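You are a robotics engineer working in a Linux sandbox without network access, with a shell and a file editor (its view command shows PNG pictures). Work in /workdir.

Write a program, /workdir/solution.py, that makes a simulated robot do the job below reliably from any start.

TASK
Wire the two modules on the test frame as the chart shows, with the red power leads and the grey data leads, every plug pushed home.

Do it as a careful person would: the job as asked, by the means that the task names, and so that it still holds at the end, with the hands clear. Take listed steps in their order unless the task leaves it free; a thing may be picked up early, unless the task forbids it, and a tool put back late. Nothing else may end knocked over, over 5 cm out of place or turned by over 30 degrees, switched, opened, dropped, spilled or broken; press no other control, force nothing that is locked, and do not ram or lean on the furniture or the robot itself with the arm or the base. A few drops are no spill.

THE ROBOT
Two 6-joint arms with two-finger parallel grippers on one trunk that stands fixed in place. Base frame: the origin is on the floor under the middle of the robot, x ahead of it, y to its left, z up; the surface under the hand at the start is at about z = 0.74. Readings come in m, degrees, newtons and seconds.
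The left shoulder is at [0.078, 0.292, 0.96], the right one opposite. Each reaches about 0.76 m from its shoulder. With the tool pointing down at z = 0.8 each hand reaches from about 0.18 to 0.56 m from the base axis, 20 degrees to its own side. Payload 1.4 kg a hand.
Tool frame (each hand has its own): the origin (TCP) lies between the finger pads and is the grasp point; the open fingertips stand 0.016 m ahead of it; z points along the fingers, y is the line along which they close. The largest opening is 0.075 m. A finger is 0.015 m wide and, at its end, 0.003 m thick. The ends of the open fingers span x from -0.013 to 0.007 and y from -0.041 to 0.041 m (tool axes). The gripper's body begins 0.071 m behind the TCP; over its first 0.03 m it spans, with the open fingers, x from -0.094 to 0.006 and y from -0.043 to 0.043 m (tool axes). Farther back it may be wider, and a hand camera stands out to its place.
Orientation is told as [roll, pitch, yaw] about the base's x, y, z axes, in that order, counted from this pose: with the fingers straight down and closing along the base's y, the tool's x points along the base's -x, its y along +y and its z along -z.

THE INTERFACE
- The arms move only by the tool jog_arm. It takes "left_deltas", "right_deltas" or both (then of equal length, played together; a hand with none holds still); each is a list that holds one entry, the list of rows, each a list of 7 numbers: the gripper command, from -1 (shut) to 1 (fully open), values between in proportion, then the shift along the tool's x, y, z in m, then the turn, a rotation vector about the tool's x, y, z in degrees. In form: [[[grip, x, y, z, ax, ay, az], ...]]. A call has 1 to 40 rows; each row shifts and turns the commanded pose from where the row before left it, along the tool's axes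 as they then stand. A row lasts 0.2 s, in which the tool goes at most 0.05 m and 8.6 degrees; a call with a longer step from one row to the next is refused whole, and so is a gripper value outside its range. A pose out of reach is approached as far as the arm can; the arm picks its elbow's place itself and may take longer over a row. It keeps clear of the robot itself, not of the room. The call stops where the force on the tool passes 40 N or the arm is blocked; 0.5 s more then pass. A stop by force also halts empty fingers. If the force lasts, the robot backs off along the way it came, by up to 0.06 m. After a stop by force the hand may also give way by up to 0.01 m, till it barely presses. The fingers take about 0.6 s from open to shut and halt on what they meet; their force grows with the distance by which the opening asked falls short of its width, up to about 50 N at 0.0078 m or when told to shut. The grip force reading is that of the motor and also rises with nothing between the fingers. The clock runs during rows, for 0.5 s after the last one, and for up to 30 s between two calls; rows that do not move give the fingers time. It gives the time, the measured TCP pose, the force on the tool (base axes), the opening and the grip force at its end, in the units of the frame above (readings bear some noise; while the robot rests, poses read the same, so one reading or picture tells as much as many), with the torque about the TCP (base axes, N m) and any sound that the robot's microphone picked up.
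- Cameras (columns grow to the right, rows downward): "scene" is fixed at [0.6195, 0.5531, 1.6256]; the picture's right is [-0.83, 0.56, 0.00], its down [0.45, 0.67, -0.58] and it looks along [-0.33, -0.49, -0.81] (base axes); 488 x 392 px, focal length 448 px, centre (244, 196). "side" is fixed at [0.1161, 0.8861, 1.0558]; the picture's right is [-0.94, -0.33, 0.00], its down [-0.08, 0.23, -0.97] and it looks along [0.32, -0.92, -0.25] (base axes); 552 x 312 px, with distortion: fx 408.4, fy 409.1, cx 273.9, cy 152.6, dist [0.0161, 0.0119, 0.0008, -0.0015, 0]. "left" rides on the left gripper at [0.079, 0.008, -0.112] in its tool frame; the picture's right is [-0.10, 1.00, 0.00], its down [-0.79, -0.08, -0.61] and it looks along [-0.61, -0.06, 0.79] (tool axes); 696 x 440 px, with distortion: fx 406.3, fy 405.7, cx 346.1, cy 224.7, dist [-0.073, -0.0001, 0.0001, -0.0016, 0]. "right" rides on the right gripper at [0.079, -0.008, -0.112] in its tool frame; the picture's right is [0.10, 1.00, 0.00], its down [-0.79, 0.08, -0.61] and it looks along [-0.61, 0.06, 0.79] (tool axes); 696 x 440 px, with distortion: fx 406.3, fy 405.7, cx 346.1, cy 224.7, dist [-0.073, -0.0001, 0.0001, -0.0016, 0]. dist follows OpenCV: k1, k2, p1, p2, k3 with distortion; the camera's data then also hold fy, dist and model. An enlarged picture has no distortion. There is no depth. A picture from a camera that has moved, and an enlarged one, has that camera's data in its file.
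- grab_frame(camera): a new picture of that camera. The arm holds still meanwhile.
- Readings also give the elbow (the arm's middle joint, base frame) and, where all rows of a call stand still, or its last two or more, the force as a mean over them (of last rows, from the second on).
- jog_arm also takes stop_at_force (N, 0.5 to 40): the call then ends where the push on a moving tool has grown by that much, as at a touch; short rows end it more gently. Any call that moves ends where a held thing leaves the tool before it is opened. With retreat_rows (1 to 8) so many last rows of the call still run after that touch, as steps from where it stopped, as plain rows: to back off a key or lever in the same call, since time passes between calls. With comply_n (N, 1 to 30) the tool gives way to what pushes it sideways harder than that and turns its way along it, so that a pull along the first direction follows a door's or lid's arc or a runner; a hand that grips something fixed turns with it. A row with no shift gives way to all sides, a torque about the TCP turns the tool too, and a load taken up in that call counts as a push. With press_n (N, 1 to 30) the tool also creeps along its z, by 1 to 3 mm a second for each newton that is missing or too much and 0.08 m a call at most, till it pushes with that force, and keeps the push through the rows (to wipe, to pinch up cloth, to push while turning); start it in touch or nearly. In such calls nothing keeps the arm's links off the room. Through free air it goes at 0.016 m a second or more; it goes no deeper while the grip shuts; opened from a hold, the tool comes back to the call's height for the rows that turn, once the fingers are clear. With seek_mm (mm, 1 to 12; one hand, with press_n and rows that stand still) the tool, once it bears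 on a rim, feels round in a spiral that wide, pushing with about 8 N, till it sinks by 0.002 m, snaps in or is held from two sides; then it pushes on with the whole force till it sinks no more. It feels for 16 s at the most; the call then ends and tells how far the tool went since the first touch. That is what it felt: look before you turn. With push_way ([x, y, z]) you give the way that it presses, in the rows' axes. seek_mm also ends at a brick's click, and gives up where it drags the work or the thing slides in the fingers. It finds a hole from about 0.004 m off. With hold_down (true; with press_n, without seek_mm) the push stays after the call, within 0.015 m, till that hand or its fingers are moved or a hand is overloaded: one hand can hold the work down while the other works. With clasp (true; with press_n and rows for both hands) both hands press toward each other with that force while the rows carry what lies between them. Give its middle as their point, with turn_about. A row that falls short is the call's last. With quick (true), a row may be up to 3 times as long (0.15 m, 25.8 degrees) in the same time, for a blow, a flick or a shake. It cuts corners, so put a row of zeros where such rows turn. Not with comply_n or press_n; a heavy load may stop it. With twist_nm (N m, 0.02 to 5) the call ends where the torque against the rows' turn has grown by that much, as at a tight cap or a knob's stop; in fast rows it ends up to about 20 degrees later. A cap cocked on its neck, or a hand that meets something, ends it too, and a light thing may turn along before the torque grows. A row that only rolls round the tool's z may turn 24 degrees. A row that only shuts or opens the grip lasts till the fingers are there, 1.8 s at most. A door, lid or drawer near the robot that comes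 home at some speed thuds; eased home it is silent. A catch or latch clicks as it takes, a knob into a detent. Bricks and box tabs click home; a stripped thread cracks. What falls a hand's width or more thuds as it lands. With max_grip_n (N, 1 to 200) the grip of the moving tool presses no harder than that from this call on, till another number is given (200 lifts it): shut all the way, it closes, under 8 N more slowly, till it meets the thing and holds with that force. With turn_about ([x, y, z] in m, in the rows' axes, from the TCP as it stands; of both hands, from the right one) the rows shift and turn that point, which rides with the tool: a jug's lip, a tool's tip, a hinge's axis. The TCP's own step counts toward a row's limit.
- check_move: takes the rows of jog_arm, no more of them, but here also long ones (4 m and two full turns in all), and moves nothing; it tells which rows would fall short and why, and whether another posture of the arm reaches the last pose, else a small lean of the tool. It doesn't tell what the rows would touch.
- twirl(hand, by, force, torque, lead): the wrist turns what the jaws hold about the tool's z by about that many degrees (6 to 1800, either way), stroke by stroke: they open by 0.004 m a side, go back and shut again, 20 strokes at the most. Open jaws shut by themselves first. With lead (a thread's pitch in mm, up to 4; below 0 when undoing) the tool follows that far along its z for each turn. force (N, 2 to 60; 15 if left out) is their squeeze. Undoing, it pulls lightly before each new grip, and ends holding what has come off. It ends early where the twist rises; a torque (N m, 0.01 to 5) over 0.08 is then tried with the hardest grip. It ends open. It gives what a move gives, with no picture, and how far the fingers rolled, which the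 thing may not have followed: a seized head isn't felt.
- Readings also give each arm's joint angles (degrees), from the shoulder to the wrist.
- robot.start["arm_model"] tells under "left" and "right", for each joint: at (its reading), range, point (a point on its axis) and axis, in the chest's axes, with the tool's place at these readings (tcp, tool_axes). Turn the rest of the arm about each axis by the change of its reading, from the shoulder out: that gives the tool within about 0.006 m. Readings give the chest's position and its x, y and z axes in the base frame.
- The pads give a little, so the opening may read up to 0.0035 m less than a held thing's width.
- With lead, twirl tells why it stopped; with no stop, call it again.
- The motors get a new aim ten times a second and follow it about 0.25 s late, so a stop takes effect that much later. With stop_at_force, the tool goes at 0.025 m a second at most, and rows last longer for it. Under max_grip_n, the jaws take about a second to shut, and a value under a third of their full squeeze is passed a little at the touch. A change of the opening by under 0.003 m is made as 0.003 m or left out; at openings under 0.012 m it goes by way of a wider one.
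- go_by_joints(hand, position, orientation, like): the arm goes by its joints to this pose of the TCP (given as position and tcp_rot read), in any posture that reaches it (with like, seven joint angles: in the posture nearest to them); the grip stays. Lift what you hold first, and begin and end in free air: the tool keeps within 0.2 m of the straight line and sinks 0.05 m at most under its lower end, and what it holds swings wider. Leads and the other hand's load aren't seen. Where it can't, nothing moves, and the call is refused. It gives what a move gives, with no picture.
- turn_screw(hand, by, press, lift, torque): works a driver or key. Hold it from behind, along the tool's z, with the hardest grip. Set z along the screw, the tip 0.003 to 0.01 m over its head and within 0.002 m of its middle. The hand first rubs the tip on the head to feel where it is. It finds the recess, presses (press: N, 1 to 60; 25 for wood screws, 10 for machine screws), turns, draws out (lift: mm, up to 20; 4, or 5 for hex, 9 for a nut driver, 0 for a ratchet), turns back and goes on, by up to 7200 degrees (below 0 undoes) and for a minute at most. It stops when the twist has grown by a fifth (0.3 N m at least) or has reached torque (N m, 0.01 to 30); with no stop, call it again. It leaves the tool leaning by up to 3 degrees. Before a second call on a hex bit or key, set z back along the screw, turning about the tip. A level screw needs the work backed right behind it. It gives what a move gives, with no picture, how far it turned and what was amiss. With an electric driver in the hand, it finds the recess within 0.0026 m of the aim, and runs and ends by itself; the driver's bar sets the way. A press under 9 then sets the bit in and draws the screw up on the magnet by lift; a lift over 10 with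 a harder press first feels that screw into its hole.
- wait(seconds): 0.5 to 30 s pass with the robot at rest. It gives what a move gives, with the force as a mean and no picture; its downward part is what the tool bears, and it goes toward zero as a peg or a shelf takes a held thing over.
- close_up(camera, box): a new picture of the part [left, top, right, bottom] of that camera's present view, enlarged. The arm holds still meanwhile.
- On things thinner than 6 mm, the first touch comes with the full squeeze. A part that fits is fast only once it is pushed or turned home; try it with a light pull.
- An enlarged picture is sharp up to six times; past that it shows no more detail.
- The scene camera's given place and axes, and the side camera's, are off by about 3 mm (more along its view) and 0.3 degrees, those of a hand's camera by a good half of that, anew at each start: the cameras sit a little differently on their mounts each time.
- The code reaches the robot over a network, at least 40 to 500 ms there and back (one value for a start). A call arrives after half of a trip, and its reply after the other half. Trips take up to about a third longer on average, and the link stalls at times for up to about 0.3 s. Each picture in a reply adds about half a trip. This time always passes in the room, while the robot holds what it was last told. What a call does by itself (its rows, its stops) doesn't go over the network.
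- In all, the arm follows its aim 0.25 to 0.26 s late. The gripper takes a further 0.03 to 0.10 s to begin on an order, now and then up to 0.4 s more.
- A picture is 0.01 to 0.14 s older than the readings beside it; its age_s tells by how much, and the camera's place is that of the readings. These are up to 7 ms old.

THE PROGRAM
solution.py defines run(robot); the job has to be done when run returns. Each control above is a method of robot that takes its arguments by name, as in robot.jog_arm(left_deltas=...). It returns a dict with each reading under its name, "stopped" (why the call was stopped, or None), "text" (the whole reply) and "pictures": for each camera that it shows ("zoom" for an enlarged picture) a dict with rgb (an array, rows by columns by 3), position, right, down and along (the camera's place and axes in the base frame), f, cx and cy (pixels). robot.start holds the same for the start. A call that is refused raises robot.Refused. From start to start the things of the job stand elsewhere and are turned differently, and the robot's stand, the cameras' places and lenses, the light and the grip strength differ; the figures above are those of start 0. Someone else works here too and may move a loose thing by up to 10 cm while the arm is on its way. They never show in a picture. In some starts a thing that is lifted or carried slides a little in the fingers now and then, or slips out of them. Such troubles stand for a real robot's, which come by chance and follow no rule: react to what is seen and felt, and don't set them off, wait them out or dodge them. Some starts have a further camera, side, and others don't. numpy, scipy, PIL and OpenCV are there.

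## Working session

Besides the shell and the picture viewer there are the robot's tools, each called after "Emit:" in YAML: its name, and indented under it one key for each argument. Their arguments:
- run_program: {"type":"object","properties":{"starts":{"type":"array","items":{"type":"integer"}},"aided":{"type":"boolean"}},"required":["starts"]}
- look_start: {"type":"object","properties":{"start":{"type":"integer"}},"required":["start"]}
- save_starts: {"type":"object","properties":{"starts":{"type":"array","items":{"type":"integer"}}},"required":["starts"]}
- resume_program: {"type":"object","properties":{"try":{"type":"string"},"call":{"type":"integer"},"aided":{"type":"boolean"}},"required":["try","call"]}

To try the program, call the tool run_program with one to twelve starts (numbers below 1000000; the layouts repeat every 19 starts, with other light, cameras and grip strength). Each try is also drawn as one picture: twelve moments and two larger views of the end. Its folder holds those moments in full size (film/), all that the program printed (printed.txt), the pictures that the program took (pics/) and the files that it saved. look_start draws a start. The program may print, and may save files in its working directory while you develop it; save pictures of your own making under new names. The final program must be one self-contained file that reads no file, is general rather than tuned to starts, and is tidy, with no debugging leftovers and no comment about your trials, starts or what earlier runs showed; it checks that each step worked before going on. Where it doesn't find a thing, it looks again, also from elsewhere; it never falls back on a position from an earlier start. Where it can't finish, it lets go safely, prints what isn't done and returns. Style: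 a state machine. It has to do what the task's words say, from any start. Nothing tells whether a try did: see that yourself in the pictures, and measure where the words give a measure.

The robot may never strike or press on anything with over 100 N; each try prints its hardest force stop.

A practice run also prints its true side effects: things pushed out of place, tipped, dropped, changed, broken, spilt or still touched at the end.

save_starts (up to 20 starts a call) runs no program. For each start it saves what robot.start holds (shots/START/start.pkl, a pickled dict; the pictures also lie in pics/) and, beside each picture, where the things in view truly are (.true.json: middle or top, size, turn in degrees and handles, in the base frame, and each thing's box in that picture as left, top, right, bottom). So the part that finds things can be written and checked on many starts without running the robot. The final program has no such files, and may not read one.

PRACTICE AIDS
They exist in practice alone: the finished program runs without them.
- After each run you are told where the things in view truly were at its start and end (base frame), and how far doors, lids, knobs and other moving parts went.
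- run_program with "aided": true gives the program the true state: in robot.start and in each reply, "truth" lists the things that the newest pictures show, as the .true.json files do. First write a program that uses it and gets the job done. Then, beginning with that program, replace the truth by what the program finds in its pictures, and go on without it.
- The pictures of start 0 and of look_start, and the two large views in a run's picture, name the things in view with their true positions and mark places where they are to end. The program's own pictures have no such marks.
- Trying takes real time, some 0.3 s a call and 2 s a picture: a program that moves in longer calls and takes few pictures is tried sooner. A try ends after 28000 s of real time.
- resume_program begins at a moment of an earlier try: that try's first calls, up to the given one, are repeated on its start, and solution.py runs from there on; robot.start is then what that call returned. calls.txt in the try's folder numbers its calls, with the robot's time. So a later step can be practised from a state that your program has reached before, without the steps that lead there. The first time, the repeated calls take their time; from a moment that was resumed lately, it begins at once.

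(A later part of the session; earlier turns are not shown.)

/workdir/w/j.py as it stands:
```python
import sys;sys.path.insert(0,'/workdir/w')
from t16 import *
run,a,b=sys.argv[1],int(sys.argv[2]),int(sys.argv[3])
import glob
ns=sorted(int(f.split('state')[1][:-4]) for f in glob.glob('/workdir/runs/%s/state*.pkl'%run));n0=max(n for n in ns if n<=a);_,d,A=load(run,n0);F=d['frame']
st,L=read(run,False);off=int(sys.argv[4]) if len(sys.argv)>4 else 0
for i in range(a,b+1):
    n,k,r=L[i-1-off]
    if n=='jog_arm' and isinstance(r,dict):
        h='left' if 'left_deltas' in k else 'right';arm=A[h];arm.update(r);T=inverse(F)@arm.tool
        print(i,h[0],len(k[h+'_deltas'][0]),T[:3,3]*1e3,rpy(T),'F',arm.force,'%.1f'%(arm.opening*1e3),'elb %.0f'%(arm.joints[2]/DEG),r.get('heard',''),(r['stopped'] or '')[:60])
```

```bash
cd /workdir; sed -n 300,641p src/90_job.py
```

```text
            return self.finish
        if not self.calibrated:
            return self.locate
        if not self.open_leads or self.rig.heard.count("pop") > self.pops:
            return self.verify
        if self.lead not in self.open_leads:
            self.lead = self.open_leads[0]
        if len(self.used) < 2:
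            return self.survey
        self.source, self.socket = min(itertools.product(self.used, self.missing),
                                       key=lambda way: gap(*(seat(self.frame, socket, 0) for socket in way))[0])
        return self.grip

    def survey(self):
        """Finds the loose plugs of the lead's kind, and picks the one to take."""
        count = 4 - sum(SOCKETS[socket][0] == self.kind for socket in self.plugged)
        before, plugs, own = self.loose, [], self.rig.arms[OWN_HAND[self.kind]]
        self.loose = plugs
        self.find_plugs(own, count)
        if not plugs or self.used and loose_end(plugs, before, count) is None:
            self.find_plugs(self.rig.other(own), count)
        self.surveys += 1
        if self.used:
            pick = loose_end(plugs, before, count)
            if pick is None or self.surveys > 2:
                return self.start_over
        elif plugs:
            pick = int(np.argmin([gap(plug, seat(self.frame, self.lead[0], 0))[0] + 0.3 * (plug[0, 2] > 0)
                                  + sum(gap(plug, other)[0] < 10 * MM for other in self.awkward) for plug in plugs]))
        else:
            raise Setback(f"no loose {self.kind} plug is to be seen")
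        self.plug = plugs.pop(pick)
        self.tangle = None if self.used else crossing(self.plug, plugs)
        self.awkward.append(self.plug)
        self.take_over(self.rig.arms["left" if self.plug[1, 3] > -0.08 * SIDE[OWN_HAND[self.kind]] else "right"])
        return self.inspect

    def inspect(self):
        """Takes a close look at the plug and plans the grasp."""
        arm, terrain, shape = self.arm, self.terrain, SHAPES[self.kind, False]
        place, heading = place_of(self.plug), attitude(self.plug)[0]
        tool = viewpoint(arm, terrain, place, np.clip(wrapped(heading - np.pi), -60 * DEG, 60 * DEG))
        if tool is None:
            return self.pass_over
        arm.grip = 1.0
        self.travel(tool, 0.05)
        view = self.rig.look(arm, cube(place, 32))
        fit = fit_lying(view, shape, place, heading + np.arange(-24, 25, 12) * DEG)
        if fit is not None and fit.support < 0.8:
            fit = max(fit, fit_lying(view, shape, place, ALL_HEADINGS) or fit, key=merit)
        if fit is None or fit.support < 0.6:
            raise Setback("the plug isn't where it was seen")
        self.plug = fit.pose
        tether = [place_of(seat(self.frame, socket, 0)) for socket in self.used]
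        for self.backward in (False,) if self.used else (False, True):
            self.grasp = plan_grasp(arm, terrain, self.target, self.kind)
            if self.grasp:
                return self.take
            self.sliding = self.slides < 3 and plan_slide(arm, terrain, self.target, self.kind, tether)
            if self.sliding:
                return self.slide
        return self.pass_over

    def pass_over(self):
        """Gives up on a plug that the hand can't get at."""
        if self.used:
            return self.start_over
        raise Setback("the hand can't get at the plug")

    def start_over(self):
        """Has the lead unplugged and laid out anew, as its loose end can't be told or taken."""
        self.source, self.socket, self.tangle = self.used[0], None, None
        self.fresh_starts += 1
        if self.fresh_starts > MOST_FRESH_STARTS:
            return self.finish
        return self.grip

    def slide(self):
        """Slides a hemmed-in plug out into the open under the shut fingertips, pressing harder after failures."""
        rig, arm = self.rig, self.arm
        self.slides += 1
        (tool, way), force = self.sliding, min(TOUCH + self.surveys - 1, 2 * TOUCH)
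        arm.grip = -1.0
        self.travel(shift(0, 0, 0.012) @ tool, 0.01, 0.02)
        self.check(rig.move(arm, shift(0, 0, 0.004) @ tool, stride=0.004))
        self.check(rig.move(arm, tool, stride=0.004))
        down = (arm.tool[:3, :3].T @ -Z).tolist()
        self.check(rig.jog(arm, [STILL] * 3, press_n=force, push_way=down))
        start = place_of(arm.tool)
        for _ in range(3):
            rest = (start + way - place_of(arm.tool)) * (1, 1, 0)
            if np.linalg.norm(rest) > 6 * MM:
                self.check(rig.move(arm, pose(place=rest) @ arm.tool, stride=0.005, press_n=force, push_way=down))
        self.plug = pose(place=(place_of(arm.tool) - start) * (1, 1, 0)) @ self.plug
        self.check(rig.move(arm, shift(0, 0, 0.02) @ arm.tool, stride=0.005))
        return self.inspect

    def take(self):
        """Looks again from just above, closes the fingers on the plug and lifts it."""
        rig, arm, grasp = self.rig, self.arm, self.grasp
        arm.grip = float(grasp.opening / 0.0375 - 1)
        self.travel(shift(0, 0, 0.022) @ grasp.tool, 0.005, 0.02)
        view = rig.look(arm, cube(place_of(self.plug), 26))
        tries = [self.plug @ pose(turn(X * angle * DEG)) for angle in (-4, 0, 4)]
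        outline = SHAPES[self.kind, False].outline
        fit = fit_plug(view, outline, tries, 6, level_spread(self.plug, 3, 5, 5, 0.5), self.plug)
        hidden = self.terrain.hides(view.eye, cube(place_of(self.plug) + 7 * MM * Z, 6)).mean()
        if hidden < 0.5 and fit is not None and fit.support > 0.55:
            self.plug = fit.pose
        elif not hidden:
            raise Setback("the plug isn't where it was seen")
        grasp = plan_grasp(arm, self.terrain, self.target, self.kind)
        if grasp is None or grasp.shape is not self.grasp.shape:
            grasp = Grasp(self.target, self.kind, self.grasp.quarter, self.grasp.lean, self.grasp.depth)
        self.grasp = grasp
        self.check(rig.move(arm, shift(0, 0, 0.016) @ grasp.tool, shift(0, 0, 0.003) @ grasp.tool, stride=0.006))
        rig.move(arm, grasp.tool, stride=0.003, stop_at_force=10)
        rig.set_opening(arm, 0, max_grip_n=200)
        self.shape = grasp.shape
        self.check_hold()
        self.held, self.play = inverse(arm.tool) @ grasp.plug, PLAY["taken"]
        self.check(rig.move(arm, shift(0, 0, 0.025) @ arm.tool))
        if self.backward:
            return self.lay_out
        hidden = (PLATFORM[1] + 15) * MM - arm.camera[0, 3]
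        if hidden > 0:
            self.travel(shift(hidden, 0, 0.02) @ arm.tool, 0.01, 0.01)
        self.sight_held()
        return self.assign if self.tangle is None else self.lay_out

    def assign(self):
        """Picks the socket for the plug in the hand.

        A lead's first plug goes to a socket on the hand's own side, so that the other one isn't dragged up to
        the test frame. Where the hand doesn't reach the chart's socket, the plug waits in a spare one.
        """
        sockets = self.missing[::-1] if self.used else self.missing
        sockets += [socket for socket in SPARES[self.kind] if socket not in self.plugged]
        if not self.used:
            sockets.sort(key=lambda socket: SOCKETS[socket][1][1] * SIDE[self.arm.hand] < 60)
        for self.socket in sockets:
            self.least_lean, self.yaw = self.best_seat(self.arm, self.socket, self.shape.edgewise)
            if self.least_lean <= 32 * DEG:
                return self.pivot if self.leans_too_far() else self.present
        raise Setback("the hand reaches no socket for its plug")

    def pivot(self):
        """Turns the lightly held plug in the fingers, by its nose against the side of a box."""
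        rig, arm = self.rig, self.arm
        wanted = max(self.least_lean, 16 * DEG) + (2 - 7 * self.pivots) * DEG  # further after one that fell short
        plan = plan_pivot(arm, self.terrain, self.frame, self.shape, self.held, wanted)
        self.pivots += 1
        if plan is None or self.pivots > 3:
            raise Setback("the plug can't be turned in the hand")
        free, resting, turned = plan
        self.travel(shift(0, 0, 0.04) @ free[0], 0.012, 0.02)
        self.check_hold()
        self.sight_frame()
        self.check(rig.move(arm, shift(0, 0, 0.006) @ free[0], stride=0.006))
        self.loosen(PIVOT_GRIP)
        self.check(rig.move(arm, free[0], stride=0.003))
        arm.command = arm.reading
        for tool in free[1:] + [tool @ shift(3 * MM, 0, -0.5 * MM) for tool in resting + resting[-1:]]:
            self.check(rig.move(arm, tool, stride=0.003, swing=2 * DEG))
        away = 0.003 * self.frame[:3, 0]
        self.check(rig.follow(arm, [arm.command, pose(place=away) @ arm.reading], 0.01, 5 * DEG))
        self.loosen(200)
        self.held, self.play = turned, PLAY["turned"]
        self.check(rig.move(arm, pose(place=away + 0.004 * Z) @ arm.tool, pose(place=away + 0.045 * Z) @ arm.tool))
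        return self.present

    def present(self):
        """Brings the plug over its socket, and checks how it stands in the fingers."""
        self.presented += 1
        if self.presented > 4:
            raise Setback("the plug doesn't go in")
        self.check_hold()
        tool = seat(self.frame, self.socket, self.yaw) @ inverse(self.held)
        back = unit(tool[:3, 0] * (1, 1, 0))
        hovers = [pose(place=(back * away + Z * up) * MM) @ tool for away, up in ((10, 40), (22, 20), (0, 26))]
        self.travel(hovers[0], 0.012, 0.02)
        self.sight_frame()
        self.sight_held(*hovers[1:])
        return self.pivot if self.leans_too_far() else self.feel

    def feel(self):
        """Sets the nose on the rim beside the hole, which tells how far from the camera it is."""
        self.home, self.snaps = seat(self.frame, self.socket, self.yaw) @ NOSE_TIP, self.rig.heard.count("snap")
        self.nose_to((6 * MM, 0), 5 * MM)
        if abs(self.push(TOUCH, 0) - RIM) < 5 * MM:
            self.settle_on_rim()
            return self.insert
        self.play = PLAY["slipped"]
        self.check(self.rig.move(self.arm, shift(0, 0, 0.012) @ self.arm.tool, stride=0.004))
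        return self.present

    def insert(self):
        """Sets the nose into the hole by sight and pushes the plug home."""
        rims = []
        for _ in range(5):
            self.hover(likeliest_hole(rims))
            for force, sunk in ((TRIAL_PUSH, 0.6 * MM), (FIRM_PUSH, 1.2 * MM), (HARD_PUSH, 2 * MM), (HARD_PUSH, 0)):
                height = self.push(force)
                if self.snapped:
                    return self.release
                if height > RIM - sunk or (np.abs(self.miss[3:5] - HOLE) > 2 * MM).any():
                    break
            if abs(height - RIM) > 2 * MM:
                break
            if height > RIM + 0.4 * MM:
                self.settle_on_rim()
            rims.append(self.miss[3:])
        self.check(self.rig.move(self.arm, shift(0, 0, 0.012) @ self.arm.tool, stride=0.003))
        return self.present

    def release(self):
        """Lets go of the seated plug and draws back from it, going aside where its cable holds the hand."""
        rig, arm = self.rig, self.arm
        self.plugged[self.socket], self.held, self.surveys = self.lead, None, 0
        rig.set_opening(arm, self.shape.width + 16 * MM)
        back = unit(arm.tool[:3, 0] * (1, 1, 0))
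        low = pose(place=0.035 * (back + Z)) @ arm.tool
        self.check(rig.move(arm, pose(place=0.01 * (back + Z)) @ arm.tool, low))
        away = np.sign(sum(SOCKETS[self.socket][1][1] - SOCKETS[socket][1][1] for socket in self.used) or 1) * Y
        for aside in (0 * Y, 0.09 * away, 0.09 * back, -0.09 * away):
            if aside.any():
                rig.move(arm, shift(0, 0, 0.02) @ low, pose(place=aside + 0.02 * Z) @ low, stop_at_force=25)
            if not rig.move(arm, pose(place=aside + 0.02 * back + 0.11 * Z) @ low, stride=0.005, stop_at_force=20):
                break
        return self.choose

    def grip(self):
        """Closes the fingers on the plug in the source socket, with the hand that best reaches where it has to go."""
        rig, sockets = self.rig, {self.source, self.socket or self.source}
        leans = {hand: max(self.best_seat(arm, socket, False)[0] for socket in sockets) for hand, arm in rig.arms.items()}
        arm = rig.arms[min(leans, key=lambda hand: leans[hand] - SOCKETS[self.source][1][1] * MM * SIDE[hand] / 4)]
        self.take_over(arm)
        self.least_lean, self.shape, self.yaw = leans[arm.hand], SHAPES[self.kind, False], 0
        home = seat(self.frame, self.source, 0)
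        tool = home @ inverse(upright_grip(max(self.least_lean + 3 * DEG, 20 * DEG)))
        arm.grip = float((self.shape.width + 16 * MM) / 0.0375 - 1)
        self.travel(shift(-0.03, 0, 0.012) @ tool, 0.06)
        self.sight_frame()
        self.check(rig.move(arm, shift(0, 0, 0.002) @ tool, stride=0.006))
        self.check(rig.move(arm, tool))
        rig.set_opening(arm, 0, max_grip_n=200)
        if arm.opening < 8 * MM:
            del self.plugged[self.source]
            self.loose = []
        self.check_hold()
        self.in_socket = inverse(arm.tool) @ home
        return self.press_again if self.socket == self.source else self.unplug

    def press_again(self):
        """Pushes home a plug that has been pulled at."""
        self.pressed_again.append(self.socket)
        self.rig.press(self.arm, place_of(self.in_socket @ NOSE_TIP), 0, FIRM_PUSH)
        return self.release

    def unplug(self):
        """Pulls the gripped plug out of its socket."""
        rig, arm = self.rig, self.arm
        start, pops = arm.tool, rig.heard.count("pop")
        rig.move(arm, shift(0, 0, 0.03) @ start, stride=0.003)
        self.check_hold()
        if gap(start, arm.tool)[0] < 15 * MM and rig.heard.count("pop") == pops:
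            raise Setback("the plug doesn't come out")
        self.pops += rig.heard.count("pop") > pops
        self.held, self.play, self.backward = self.in_socket, PLAY["unplugged"], False
        del self.plugged[self.source]
        return self.present if self.socket else self.lay_out

    def lay_out(self):
        """Lifts the held plug till its lead hangs free, and lays the other end down on the open table.

        A lead that lies across another one is drawn straight up from there, so that the other one stays.
        """
        rig, arm = self.rig, self.arm
        tangled = self.tangle is not None
        x, y = open_spot(self.frame, SIDE[arm.hand], by_likeness(self.plug, self.loose)[1:] if tangled else self.loose)
        start, top = (self.tangle, self.tangle) if tangled else (arm.tool[:2, 3], (x, y))
        path = [(min(start[0], 0.55), start[1], 0.2), (min(top[0], 0.5), top[1], HANG), (x, y, HANG),
                (x, y, 0.28), (x + 0.15, y, 0.12)]
        path = [pose(tool_axes(0, -30, 0), place + TABLE_Z * Z) for place in path]
        self.check(rig.move(arm, shift(0, 0, 0.05) @ arm.tool))
        self.check(rig.sweep(arm, *path[:3], stride=0.015))
        rig.robot.wait(seconds=3)
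        self.check(rig.sweep(arm, *path[3:], stride=0.01))
        return self.lay_down if self.backward else self.assign

    def verify(self):
        """Looks whether every plug that was pushed in is still home."""
        for socket in sorted(self.plugged, key=lambda socket: SOCKETS[socket][1][1] * SIDE[self.arm.hand] < 0):
            x, y, _ = np.array(SOCKETS[socket][1]) * MM
            self.take_over(self.rig.arms["left" if y > 0 else "right"])
            self.arm.grip = -1.0
            for aside in (0.05, -0.05):
                self.travel(self.frame @ pose(tool_axes(0, -10, 0), (x - 0.09, y + aside * np.sign(y), 0.2)), 0.1, 0.04)
                height = self.sight_seated(socket)
                if height is not None and height < 1.3 * MM:
                    break
            else:
                if self.pressed_again.count(socket) < (1 if height is None else 2):
                    self.lead, self.source, self.socket = self.plugged[socket], socket, socket
                    return self.grip
        self.pops, self.verified = self.rig.heard.count("pop"), not self.open_leads
        return self.choose

    def recover(self):
        """Gets the hand clear after a setback."""
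        rig, arm = self.rig, self.arm
        self.loosen(200)
        if self.held is not None and arm.opening > 8 * MM:
            rig.move(arm, shift(0, 0, 0.03) @ arm.tool)
            return self.lay_down
        self.held = None
        if arm.opening > 3 * MM:
            rig.set_opening(arm, arm.opening + 12 * MM)
        rig.move(arm, shift(0, 0, max(0.0, min(0.05, 0.95 - arm.tool[2, 3]))) @ arm.tool)
        return self.choose

    def lay_down(self):
        """Lays the plug in the hand on a free part of the table."""
        rig, arm = self.rig, self.arm
        liked = (0.5 if self.backward else 0.3, arm.tool[1, 3])
        tool = free_place(arm, self.terrain, self.frame, self.shape, self.held, self.used, self.loose, liked)
        self.travel(shift(0, 0, 0.01) @ tool, 0.03)
        rig.move(arm, tool, stride=0.003, stop_at_force=8)
        self.held = None
        rig.set_opening(arm, arm.opening + 16 * MM)
        self.check(rig.move(arm, shift(-0.02, 0, 0.05) @ arm.tool))
        return self.choose

    def finish(self):
        """Takes the hand away from the work."""
        if self.frame is not None:
            self.travel(resting_pose(self.arm, self.frame[1, 3]), 0.12, 0.04)


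def run(robot):
    Job(robot).run()
```

```bash
cd /workdir; ls -d *054* runs/*054* tries/*054* 2>/dev/null; cat w/s; cat w/spy.py; cat w/dev.py; cat w/x0.py; FULL=1 w/s 054 76 | cut -c1-260 | head -120
```

```text
runs/054_start76
runs/054_start77
runs/054_start78
runs/054_start82
runs/054_start84
runs/054_start89
runs/054_start93
runs/054_start94
#!/bin/bash
# s RUN [starts...] : summaries, with insertions shortened unless FULL=1
cd /workdir; r=$1; shift; for d in $(if [ $# -gt 0 ]; then for k in $@; do echo runs/${r}_start$k; done; else ls -d runs/${r}_start*; fi); do echo "== ${d#runs/} $(cat $d/sum.txt)"; done | python3 -c "
import sys,re,os
last=None
for l in sys.stdin:
    if not os.environ.get('FULL'):
        l=re.sub(r'\(-?[\d.]+,-?[\d.]+\) (\* )?t-?[\d.]+,-?[\d.]+,',r'\1t',l);l=re.sub(r'\|-?\d*','',l);l=re.sub(r' f[789]\.\d','',l)
    l=l.replace('the plug ','').replace('stopped in row','row');print(l.rstrip()[:420])"

import pickle as _pk
np.set_printoptions(precision=1,suppress=True,linewidth=200)
cv2.setNumThreads(1)
LIMIT=1300
def _small(rep):
    if not isinstance(rep,dict) or not rep.get('pictures'): return rep
    return {**rep,'pictures':{k:{**p,'rgb':cv2.imencode('.jpg',np.asarray(p['rgb'],np.uint8),[1,96,cv2.IMWRITE_JPEG_SAMPLING_FACTOR,cv2.IMWRITE_JPEG_SAMPLING_FACTOR_444])[1]} for k,p in rep['pictures'].items()}}
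class Spy:
    def __init__(s,robot):
        s.r=robot;s.start=robot.start;s.Refused=robot.Refused;s.f=open('spy.pkl','wb');_pk.dump(_small(s.start),s.f);s.n=0;s.last={};s.truth=[]
    def __getattr__(s,name):
        def call(**k):
            s.n+=1;s.made=s.__dict__.get('made',0)+1
            if s.made>LIMIT: raise SystemError('call limit')
            try: rep=getattr(s.r,name)(**k)
            except s.Refused as e:
                _pk.dump((name,k,str(e)),s.f);s.f.flush();raise
            if rep.get('pictures'): s.truth=rep.get('truth') or []
            _pk.dump((name,k,_small(rep)),s.f);s.f.flush();s.last=rep;return rep
        return call
_N=[0]
def dots(v,*fs,name=None,gain=None,text=''):
    gain=gain or min(3,150/max(20,np.percentile(v.rgb,70)))
    im=np.clip(v.rgb[:,:,::-1]*gain*(1-.25*v.blocked[...,None]),0,255).astype(np.uint8).copy()
    for f in fs:
      if f is not None and f.amount:
        for p,a in zip(v.project(apply(f.pose,f.points[:,:3])),f.agrees): cv2.circle(im,tuple(map(int,np.clip((p-.5)*8,-9e4,9e4))),9,(0,255,0) if a else (0,0,255),-1,cv2.LINE_AA,3)
    cv2.putText(im,f'{name} {text}',(5,im.shape[0]-10),0,.6,(0,255,255),2)
    if name: cv2.imwrite(f'v{name}.jpg',im)
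    return im
def sv(step): return step*np.r_[[1/DEG]*3,[1e3]*3]

# ---- development wrappers
import time as _t, sys as _sys, traceback as _tb
_LOG=open('log.txt','w');_SUM=open('sum.txt','w');_J=[None]
def _n(): return _J[0].rig.robot.n
def log(*a): print('[%d]'%_n(),*a,file=_LOG,flush=True)
def note(s): print(s,end=' ',file=_SUM,flush=True)
def _wrap(name,after):
    f=globals()[name]
    def g(*a,**k):
        t=_t.process_time();r=f(*a,**k);after(r,_t.process_time()-t,*a,**k);return r
    globals()[name]=g
def _fr(p): return apply(inverse(_J[0].frame),p)*1e3
def _near(p):
    T=[t for t in _J[0].rig.robot.truth if 'plug' in t['name']]
    if not T: return ''
    t=min(T,key=lambda t:np.linalg.norm(np.array(t['centre'])-p));d=(np.array(t['centre'])-p)*1e3
    return 'true %s%s yaw %.0f tilt %.0f'%(t['name'][0],d,wrapped((t['yaw']-90)*DEG)/DEG,t.get('tilt',0)) if np.linalg.norm(d)<40 else 'FALSE'
def _a_frame(f,t,v,F,d):
    if f is None: log('  frame none');dots(v,name='%03d'%_n());return
    log('  frame',sv(step_between(F,f.pose)),'%.2f %d %.1fs'%(f.support,f.amount,t));dots(v,f,name='%03d'%_n(),text='frame %.2f'%f.support)
def _a_plug(f,t,v,shape,C,*a,**k):
    if f is None: log('  plug none');dots(v,name='%03d'%_n());return
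    log('  plug',_fr(f.pose[:3,3]),np.array(attitude(f.pose))/DEG,'%.2f %d %.1fs'%(f.support,f.amount,t),_near(f.pose[:3,3]));dots(v,f,name='%03d'%_n(),text='plug %.2f'%f.support)
def _a_held(f,t,v,shape,tool,*a):
    if f is not None:
        H=inverse(tool)@f.pose;log('  held lean %.1f'%(lean_of(H)/DEG),H[:3,3]*1e3,'open %.1f'%(_J[0].arm.opening*1e3))
        dots(v,f,name='%03d'%_n(),text='held %.2f lean %.0f'%(f.support,lean_of(H)/DEG))
def _a_grasp(g,t,*a): len(a)>4 or log('  grasp',g and (g.quarter,g.lean,g.depth,round(g.roll/DEG)),'%.1fs'%t)
def _a_spots(r,t,v,*a):
    log('  spots',_fr(r)[:,:2].round().astype(int).tolist() if len(r) else [],'%.1fs'%t)
_wrap('fit_frame',_a_frame);_wrap('fit_plug',_a_plug);_wrap('fit_held',_a_held);_wrap('plan_grasp',_a_grasp);_wrap('plug_spots',_a_spots)
_wrap('plan_slide',lambda r,t,*a:log('  slide',r and (r[1]*1e3,Rotation.from_matrix(r[0][:3,:3]@np.diag([-1,1,-1.])).as_euler('xyz',degrees=True)),'%.1fs'%t))
_wrap('fit_fingers',lambda f,t,v,arm:(log('  fingers',sv(step_between(arm.camera@inverse(arm.given_mount),f.pose)),'%.2f'%f.support),dots(v,f,name='%03d'%_n())))
def _method(cls,name,before=None,after=None):
    f=getattr(cls,name)
    def g(s,*a,**k):
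        if before: before(s,*a,**k)
        try: r=f(s,*a,**k)
        except (Setback,s.rig.robot.Refused if cls is Job else Setback) as e:
            if name in STATES and e is not s.__dict__.get('_e'): s._e=e;log('SETBACK',e);note('!!%d:%s!!'%(_n(),str(e)[:70]));s._fails=getattr(s,'_fails',0)+1;_snapshot(s)
            raise
        if after: after(s,r,*a,**k)
        return r
    g.__name__=name;setattr(cls,name,g)
STATES=[n for n in list(Job.__dict__)[list(Job.__dict__).index('locate'):] if not n.startswith('_')]
SKIP=3
def _enter(name):
    def f(s):
        log(name,s.arm and s.arm.hand,getattr(s,'socket',''))
        if name in('survey','grip','verify'): note('\n%d %s'%(_n(),name[0].upper()))
        elif name in('pivot','present','lay_down','finish','slide','lay_out','press_again','start_over'): note('%s%d'%({'pivot':'pv','present':'pr'}.get(name,name),_n()))
        elif name=='release': note('OK:%s'%s.socket)
        if name not in('locate','assign','take','release'):
            d={k:v for k,v in s.__dict__.items() if k not in('rig','locate','_e')};_pk.dump((name,_plain(d),_plain(s.rig.arms)),open('state%d.pkl'%_n(),'wb'))
    return f
def _plain(o):
    if isinstance(o,Arm): return('Arm',o.hand,o.__dict__)
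    if isinstance(o,Shape): return('Shape',o.kind,o.edgewise)
    if isinstance(o,Grasp): return None
    if isinstance(o,dict): return{k:_plain(v) for k,v in o.items()}
    return o
for _k in STATES: _method(Job,_k,_enter(_k))
def _true_height(s,socket):
    h=seat(s.frame,socket,0)[:3,3];T=[t for t in s.rig.robot.truth if 'plug' in t['name']]
    if not T: return ''
    t=min(T,key=lambda t:np.linalg.norm(np.array(t['centre'])-h));return '%.0f'%(t['centre'][2]*1e3-SOCKETS[socket][1][2]-753)
_method(Job,'sight_socket',after=lambda s,r:log('  miss',sv(s.miss),s.arm.force,'true h',_true_height(s,s.socket)))
_method(Job,'push',before=lambda s,f,*a:f==TRIAL_PUSH and note('(%.1f,%.1f)'%tuple(s.miss[3:5]*1e3)),after=lambda s,r,f,*a:note('%s%.1f|%s'%({3:'f',12:'t%.1f,%.1f,'%tuple(s.miss[3:5]*1e3),30:'F',38:'H'}[f],r*1e3,_true_height(s,s.socket))))
_method(Job,'sight_seated',after=lambda s,r,k:(note('%s=%s|%s'%(k,None if r is None else '%.1f'%(r*1e3),_true_height(s,k))),log('  seated',k,r)))
_wrap('fit_seated',lambda f,t,v,k,h:(log('  seated fit',sv(step_between(h,f.pose)),'%.2f'%f.support),dots(v,f,name='%03d'%_n(),text='seated %.2f'%f.support)))
_method(Job,'sight_held',after=lambda s,r,*a:note('H%.0f(%.0f,%.0f)'%(lean_of(s.held)/DEG,s.held[0,3]*1e3,s.held[2,3]*1e3)))
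_method(Job,'inspect',after=lambda s,r:note('%s(%.0f,%.0f,h%.0f,t%.0f,r%.0f)q%dl%d'%(s.kind[0],*_fr(s.plug[:3,3])[:2],wrapped(attitude(s.plug)[0]-np.pi)/DEG,attitude(s.plug)[1]/DEG,attitude(s.plug)[2]/DEG,*((s.grasp.quarter,s.grasp.lean) if s.grasp else (9,99)))))
_method(Job,'survey',after=lambda s,r:(log('  pick',_fr(s.plug[:3,3]),'others',[_fr(p[:3,3])[:2].round().tolist() for p in s.loose]),_snapshot(s) if SNAP else 0))
def _a_jog(s,r,arm,steps,**k):
    h=s.robot.last.get('heard')
    if r or h or np.abs(arm.force).max()>10: log('  jog',k or '',arm.force,'%.1f'%(arm.opening*1e3),h or '',(r or '')[:150])
    if h: note('*' if h=='snap' else '<%s>'%h)
    if r and k.get('stop_at_force',0)>15: note('<held %d>'%_n())
_method(Rig,'jog',after=_a_jog)
SNAP=True
def _snapshot(s,r=None):
    if s.frame is None: return
    v=View(s.rig.robot.start['pictures']['scene']);v=View(s.rig.picture('scene',v.box_round(apply(s.frame,box_corners(-120,200,-330,330,0,60)))));dots(v,name='%03ds'%_n())
RESUME=None
def run(robot):
    try:
        if RESUME is None: j=_J[0]=Job(Spy(robot));j.run()
        else:
            import os;k=os.getcwd().split('_start')[1].split('/')[0];name,n=RESUME;n=n[int(k)] if isinstance(n,dict) else n
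            folder='/workdir/runs/%s_start%s/'%(name,k)
            name,d,arms=_pk.load(open(folder+'state%d.pkl'%n,'rb'));j=_J[0]=Job.__new__(Job);r=j.rig=Rig.__new__(Rig);r.robot=Spy(robot);r.robot.n=n;r.heard='';r.arms={}
            r.robot.start=_pk.load(open(folder+'spy.pkl','rb'))
            for p in r.robot.start['pictures'].values(): p['rgb']=cv2.imdecode(p['rgb'],1)
            r.robot.f=open('spy.pkl','wb');_pk.dump(_small(r.robot.start),r.robot.f)
            for h in HANDS: a=r.arms[h]=Arm.__new__(Arm);a.__dict__=arms[h][2]
            for k,v in d.items(): setattr(j,k,r.arms[v[1]] if isinstance(v,tuple) and v[:1]==('Arm',) else SHAPES[v[1:]] if isinstance(v,tuple) and v[:1]==('Shape',) else v)
            j._fails=0;j.pops=j.snaps=0;j.locate=getattr(j,globals().get('BEGIN') or name);j.run()
    except SystemError as e: note('LIMIT');_J[0].rig.robot.made=-9
    except Exception: log(_tb.format_exc());note('CRASH');print(_tb.format_exc()[-600:])
    note('END%d'%_n());_J[0].rig.robot.made=-9;_snapshot(_J[0])
LIMIT=1400
== 054_start76
32 S d(17,-222,h-9,t1,r-0)q0l25 H66(6,16) pv50 pr66 H18(-4,18) f8.6| (-0.6,0.2) t-1.6,0.4,4.2| * F-0.3| OK:green OUT
92 S d(11,-264,h-9,t2,r-0)q0l30 H66(6,16) pv109 pr125 H34(-8,18) f8.0| (-1.4,0.0) t-1.0,0.2,4.9| * F-0.1| OK:X
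153 G <pop> pr160 H18(-2,13) f7.3| (-1.1,-0.5) t-0.9,-0.1,6.8| * F0.2| OK:blue IN
192 S p(-97,171,h-26,t1,r-2)q0l5 H79(9,13) pv212 pr231 H27(-3,21) f8.2| (-0.4,-0.0) t-10.2,-0.2,5.7| pr250 H70(1,20) pv257 pr274 H31(-11,24) f7.8| (-0.4,-0.3) t7.9,2.4,-2.7| pr292 !!292:isn't held by its faces!!
295 S p(-26,188,h-5,t-3,r0)q9l99 slide315 p(-11,208,h-15,t-3,r0)q0l10 H84(9,12) pv331 pr350 H11(-4,20) f20.6| pr361 H12(-4,21) f20.2| pr372 H13(-4,21) f19.9| pr383 H13(-3,19) f21.1| pr394 !!394:doesn't go in!! lay_down397
401 S p(-81,238,h-21,t18,r-1)q0l35 H55(4,18) pv429 pr444 H17(-4,20) f8.3| (-0.7,0.4) t-1.2,0.5,4.3| * F-0.3| OK:A
470 S start_over518
518 G <pop> lay_out525 pr530 H16(-12,17) f10.1| (-0.9,-0.2) t-0.6,0.5,6.3| * F-0.1| OK:A
560 S p(-6,265,h-116,t2,r-2)q0l15 H79(11,14) pv579 pr596 H37(-0,24) f7.8| (-1.1,0.6) t-1.0,0.2,3.6| * F-0.5| OK:green 5 V
622 G <pop> pr628 H18(-2,11) f8.6| (-1.6,0.1) t-1.1,0.9,6.3| * F-0.2| OK:C
656 S p(-72,307,h4,t-3,r0)q0l30 H56(4,18) pv673 pr688 H18(-3,21) f9.3| (-0.7,0.2) t-1.7,-0.2,4.1| * F-0.3| OK:blue 5 V
714 S p(50,231,h-28,t-2,r14)q0l10 H80(8,15) pv727 pr745 H13(-4,22) f7.4| (-0.8,0.6) t-0.9,0.4,2.3| * F-0.2| OK:A
771 S d(-124,-192,h26,t3,r-0)q0l20 H77(8,14) pv788 pr806 H32(-7,20) f7.6| (-1.0,-0.0) t-1.5,0.3,6.7| * F-0.5| OK:Y
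834 S d(-60,-212,h50,t-1,r0)q0l0 H91(10,10) pv847 pr868 H24(-6,17) f8.5| (-1.0,0.2) t-1.6,0.2,6.3| * F-0.3| OK:green IN
896 V green OUT=None| green OUT=None|
900 G press_again905 OK:green OUT
910 V green OUT=0.6| green 5 V=1.3| Y=0.2| green IN=0.7| blue IN=0.6| C=0.8| blue 5 V=0.7| A=0.1| finish927 END928
```

```bash
cd /workdir; awk -F'[][]' '$2>=315 && $2<=400' runs/054_start76/log.txt | cut -c1-200; ls runs/054_start76/v3[5-9]*; cat w/m
```

```text
[315]   plug [-26.  188.3   6.7] [175.4  -2.8   0.1] 1.00 108 0.7s 
[315]   plug [-26.  188.3   6.7] [175.4  -2.8   0.1] 1.00 108 0.2s 
[315]   grasp None 0.0s
[315]   slide (array([23. , 19.3,  0. ]), array([ 0., -5.,  0.])) 0.1s
[315] slide left A
[322] inspect left A
[324]   plug [-11.4 208.    6.7] [165.2  -2.8   0.1] 0.99 109 0.4s 
[324]   plug [-11.4 208.    6.7] [165.2  -2.8   0.1] 1.00 109 0.1s 
[324]   grasp (0, 10, 4.5, 0) 0.0s
[324] take left A
[326]   plug [-11.8 207.5   6.3] [165.   -4.4   0.4] 0.96 106 0.3s 
[326]   grasp (0, 5, 4.5, 0) 0.0s
[331]   plug [-10.6 208.9  30. ] [165.   -3.4   0.3] 0.94 80 0.2s 
[331]   held lean 84.5 [ 8.8  0.  12. ] open 18.9
[331] assign left A
[331] pivot left A
[333]   frame [ 0.   0.1 -0.1 -0.5 -0.3 -0.1] 0.82 116 0.2s
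[350] present left A
[352]   frame [-0.  -0.1 -0.1  0.1 -0.4  0.2] 0.80 158 0.3s
[357]   plug [  1.3 122.9  77.8] [ -0.4  82.9 178.9] 0.70 50 0.2s 
[357]   held lean 11.3 [-3.7  0.5 20.3] open 18.9
[357]   plug [  2.6 122.6  76.7] [   5.6   83.5 -175.4] 0.80 56 0.3s 
[357]   held lean 11.9 [-4.6  0.2 21.7] open 18.9
[357] feel left A
[358]   jog  [-2.1  0.2 19. ] 18.9  
[359]   jog  [-2.5  1.1 15.9] 18.9  stopped in row 4 (left hand): the force on the tool passed its limit at 52 N (the readings are from after the stop); the commanded pose is now the mea
[360]   frame [-0.   0.2  0.1 -0.   0.8 -1.1] 0.72 52 0.2s
[360]   miss [  0.3  -1.8   0.4   0.3  -0.6 -20.6] [-2.5  1.1 15.9] true h 
[361] present left A
[363]   frame [-0.1 -0.1 -0.1  0.1 -1.1  0.4] 0.79 156 0.2s
[368]   plug [ -0.1 121.5  77.8] [165.6  89.  -14.1] 0.87 62 0.3s 
[368]   held lean 12.4 [-3.8  0.3 20.6] open 18.9
[368] feel left A
[369]   jog  [ 1.6  0.1 18.1] 18.9  
[370]   jog  [-0.5  0.3 16.2] 18.9  stopped in row 5 (left hand): the force on the tool passed its limit at 49 N (the readings are from after the stop); the commanded pose is now the mea
[371]   frame [ 0.2  0.1  0.  -0.1  0.8 -1.5] 0.70 50 0.2s
[371]   miss [  0.4  -0.8   0.4   2.7  -1.1 -20.2] [-0.5  0.3 16.2] true h 
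[372] present left A
[374]   frame [-0.1 -0.1 -0.1  0.2 -1.1  0.4] 0.81 161 0.3s
[379]   plug [  0.6 122.5  78.6] [  30.4   89.7 -150. ] 0.82 57 0.4s 
[379]   held lean 12.7 [-3.8  0.2 20.5] open 18.9
[379]   plug [  0.6 122.5  78.6] [  30.4   89.7 -150. ] 0.82 57 0.3s 
[379]   held lean 12.7 [-3.8  0.2 20.5] open 18.9
[379] feel left A
[380]   jog  [ 0.7  0.1 20.6] 18.9  
[381]   jog  [-2.3  1.3 13.9] 19.2  stopped in row 5 (left hand): the force on the tool passed its limit at 49 N (the readings are from after the stop); the commanded pose is now the mea
[382]   frame [ 0.   0.2  0.  -0.3  0.5 -1.3] 0.69 51 0.2s
[382]   miss [  0.1  -1.   -0.1   2.2   0.1 -19.9] [-2.3  1.3 13.9] true h 
[383] present left A
[385]   frame [-0.1 -0.  -0.1  0.  -0.7  0.2] 0.81 161 0.3s
[390]   plug [ -1.  123.   78.3] [173.1  89.4  -7.2] 0.87 63 0.4s 
[390]   held lean 13.5 [-3.2  0.2 19. ] open 18.9
[390] feel left A
[391]   jog  [ 1.1  2.1 18.7] 18.9  
[392]   jog  [-1.8  1.1 15.7] 18.9  stopped in row 4 (left hand): the force on the tool passed its limit at 48 N (the readings are from after the stop); the commanded pose is now the mea
[393]   frame [ 0.   0.2 -0.  -0.8  0.4 -1.4] 0.76 56 0.2s
[393]   miss [  0.1  -0.8   0.4   3.1  -0.1 -21.1] [-1.8  1.1 15.7] true h 
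[394] present left A
[394] SETBACK the plug doesn't go in
[395] recover left A
[397] lay_down left A
runs/054_start76/v352.jpg
runs/054_start76/v357.jpg
runs/054_start76/v360.jpg
runs/054_start76/v363.jpg
runs/054_start76/v368.jpg
runs/054_start76/v371.jpg
runs/054_start76/v374.jpg
runs/054_start76/v379.jpg
runs/054_start76/v382.jpg
runs/054_start76/v385.jpg
runs/054_start76/v390.jpg
runs/054_start76/v393.jpg
runs/054_start76/v395s.jpg
#!/bin/bash
# m cols scale files... : montage of the files that exist
cd /workdir; c=$1; s=$2; shift 2; rm -f w/a.png; python3 w/mont.py w/a.png $c $s $(for f in "$@"; do [ -f $f ] && echo $f; done)
```

```bash
cd /workdir; D=runs/054_start76; w/m 2 1 $D/v331.jpg $D/v357.jpg $D/v360.jpg $D/v395s.jpg; python3 w/j.py 054_start76 352 362
```

```text
354 l 3 [-30.7 122.6  90.8] [ -0.1 -18.1   0.2] F [ 0.7 -0.3  6.2] 18.9 elb 123  
356 l 3 [ -9.3 122.3  95.2] [  0.1 -18.3   0.5] F [-2.3  1.8 -0.9] 18.9 elb 118  
358 l 4 [ -9.6 123.2  90.4] [ -0.1 -12.4  -0.3] F [-2.1  0.2 19. ] 18.9 elb 112  
359 l 12 [ -9.2 123.1  90.2] [ -0.2 -12.9  -0.5] F [-2.5  1.1 15.9] 18.9 elb 113  stopped in row 4 (left hand): the force on the tool passed i
361 l 4 [-12.9 124.9  95.2] [  0.3 -11.9  -0.5] F [ 0.2 -0.6 -1.7] 18.9 elb 112  
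362 l 3 [-16.3 123.  111.9] [  0.2 -11.3  -0.4] F [ 0.4 -0.1 -1.5] 18.9 elb 110  
```

View /workdir/w/a.png

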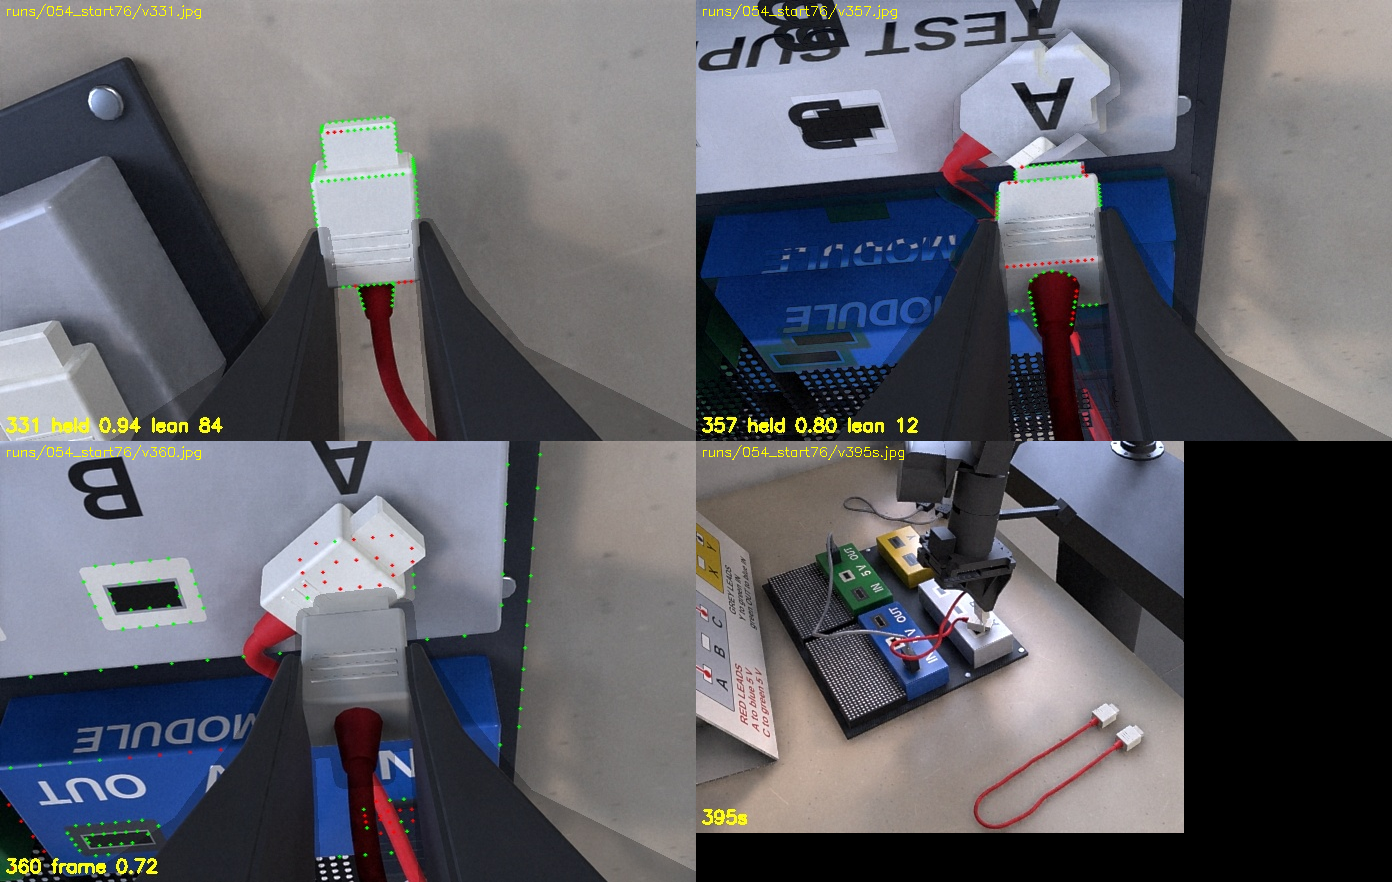

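```bash
cd /workdir; awk -F'[][]' '$2>=231 && $2<=295' runs/054_start76/log.txt | cut -c1-200; python3 w/j.py 054_start76 238 252;  python3 w/j.py 054_start76 281 293; ls runs/054_start76/v2[3-9]*
```

```text
[231] present left A
[233]   frame [-0.  -0.1 -0.1  0.5 -0.6  0.3] 0.87 172 0.2s
[238]   plug [  1.5 125.1  76.6] [168.8  82.4 -10.7] 0.77 58 0.2s 
[238]   held lean 26.6 [-3.3  0.5 20.6] open 18.9
[238]   plug [  6.  124.8  72.7] [175.8  79.3  -3.7] 0.85 65 0.2s 
[238]   held lean 29.8 [-6.3  0.2 25.7] open 18.9
[238] feel left A
[240]   jog  [ 0.4  0.1 14.4] 18.9  
[242]   frame [-0.1  0.  -0.   0.3 -0.1 -0.3] 0.95 70 0.2s
[242]   miss [-0.5 -3.3  0.1 -8.3  0.9 -8.2] [-0.4  1.   0.6] true h 
[242] insert left A
[246]   frame [-0.1 -0.   0.1  0.7  0.5  0.2] 0.89 61 0.1s
[246]   miss [  0.1   0.1   0.1  -0.4  -0.  -10.6] [0.1 0.2 1.1] true h 
[247]   jog  [-0.8  0.6 12.4] 18.9  
[249]   frame [ 0.   0.1  0.1  0.5  1.  -0.5] 0.93 68 0.2s
[249]   miss [ -0.   -2.2  -0.  -10.2  -0.2  -5.7] [ 1.  -0.9  6.6] true h 
[250] present left A
[252]   frame [-0.  -0.  -0.1 -0.4 -0.5  0.1] 0.86 173 0.2s
[257]   plug [ -3.1 122.5  75.9] [-178.3   72.8   -0.3] 0.67 58 0.1s 
[257]   held lean 43.9 [ 0.8  0.2 20.8] open 18.9
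[257]   plug [ -3.7 122.4  76. ] [-179.1   46.5    0.3] 0.93 74 0.2s 
[257]   held lean 70.2 [ 1.3  0.2 20.5] open 18.9
[257] pivot left A
[259]   frame [ 0.1  0.1  0.   0.2  0.3 -0.2] 0.86 151 0.2s
[274] present left A
[276]   frame [-0.1 -0.1 -0.1  0.1 -0.8  0.2] 0.89 181 0.2s
[281]   plug [  1.5 124.2  77.7] [-176.6   71.5    3.2] 0.75 58 0.2s 
[281]   held lean 30.7 [-10.7   0.5  24.3] open 18.5
[281]   plug [  1.5 124.2  77.7] [-176.9   71.2    2.9] 0.75 57 0.3s 
[281]   held lean 31.0 [-10.7   0.5  24.3] open 18.5
[281] feel left A
[285]   frame [-0.1  0.  -0.   0.3  0.2 -0.2] 0.91 64 0.2s
[285]   miss [ 0.4 -3.4 -0.8 -8.  -0.9 -7.8] [-3.4  1.2  0.4] true h 
[285] insert left A
[289]   frame [-0.2  0.   0.2  0.9  0.6  0.5] 0.95 63 0.2s
[289]   miss [ -0.    0.1   0.4  -0.4  -0.3 -10.7] [ 0.1 -0.1  1.1] true h 
[290]   jog  [ 0.5 -0.8  1. ] 0.0  stopped in row 12 (left hand): the held thing left the tool; the commanded pose is now the measured one
[291]   frame [-0.1 -0.   0.1  1.   0.5  0.2] 0.93 58 0.2s
[291]   miss [-0.3  1.7  0.3  7.9  2.4  2.7] [ 0.5 -0.8  1. ] true h 
[292] present left A
[292] SETBACK the plug isn't held by its faces
[293] recover left A
[295] choose left A
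[295] survey left A
239 l 6 [-19.  122.4  81.6] [ -0.8 -26.1   0.8] F [ 3.6 -0.9 -1.5] 18.9 elb 130  
240 l 12 [ -7.7 123.6  75.1] [ -0.2 -29.    0.5] F [ 0.4  0.1 14.4] 18.9 elb 131  
241 l 2 [ -5.5 123.3  75.8] [ -0.2 -29.9   0.6] F [-0.4  1.   0.6] 18.9 elb 131  
243 l 4 [-13.2 123.2  81.4] [ -0.5 -26.    0.8] F [-0.1 -0.1 -1.8] 18.9 elb 128  
244 l 1 [-11.3 122.8  80.5] [ -0.8 -26.6   0.9] F [-2.5  2.1  2. ] 18.9 elb 129  
245 l 1 [-11.4 123.1  79.9] [ -0.8 -26.5   0.9] F [0.1 0.2 1.1] 18.9 elb 129  
247 l 12 [ -5.3 123.2  72.7] [ -0.5 -28.2   0.8] F [-0.8  0.6 12.4] 18.9 elb 130  
248 l 3 [ -3.3 122.9  74.1] [ -0.7 -28.7   1. ] F [ 1.  -0.9  6.6] 18.9 elb 130  
250 l 4 [ -5.  123.2  82.6] [ -0.5 -28.6   0.9] F [ 0.5 -0.6 -1.4] 18.9 elb 129  
251 l 5 [-21.8 122.8 109.9] [ -0.6 -26.6   0.5] F [ 2.5  0.1 -1.5] 18.9 elb 128  
282 l 9 [-29.3 122.   80.2] [  0.5 -30.3  -0.3] F [2.9 0.2 0.9] 18.5 elb 136  
283 l 12 [-16.9 121.2  72.8] [  0.6 -33.4   0.5] F [-0.8  0.7  8.2] 18.5 elb 136  
284 l 2 [-15.1 121.4  73.4] [  0.4 -34.    0.9] F [-3.4  1.2  0.4] 18.5 elb 137  
286 l 4 [-20.7 122.4  78.9] [  1.3 -30.6  -0.1] F [-0.7 -0.4 -0.3] 18.5 elb 134  
287 l 1 [-20.7 122.8  78.9] [  0.9 -30.3  -0.4] F [ 0.6 -0.2 -0.6] 18.5 elb 134  
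288 l 1 [-20.6 122.8  77.8] [  0.8 -30.6  -0.2] F [ 0.1 -0.1  1.1] 18.5 elb 134  
290 l 12 [-27.5 124.8  65.1] [  1.2 -29.1  -0.7] F [ 0.5 -0.8  1. ] 0.0 elb 136  stopped in row 12 (left hand): the held thing left the tool;
292 l 5 [-27.5 125.4  76.5] [  1.3 -28.9  -0.6] F [ 0.4 -0.6 -4. ] 0.0 elb 134  
runs/054_start76/v233.jpg
runs/054_start76/v238.jpg
runs/054_start76/v242.jpg
runs/054_start76/v246.jpg
runs/054_start76/v249.jpg
runs/054_start76/v252.jpg
runs/054_start76/v257.jpg
runs/054_start76/v259.jpg
runs/054_start76/v276.jpg
runs/054_start76/v281.jpg
runs/054_start76/v285.jpg
runs/054_start76/v289.jpg
runs/054_start76/v291.jpg
runs/054_start76/v293s.jpg
runs/054_start76/v297.jpg
runs/054_start76/v298.jpg
runs/054_start76/v299.jpg
```

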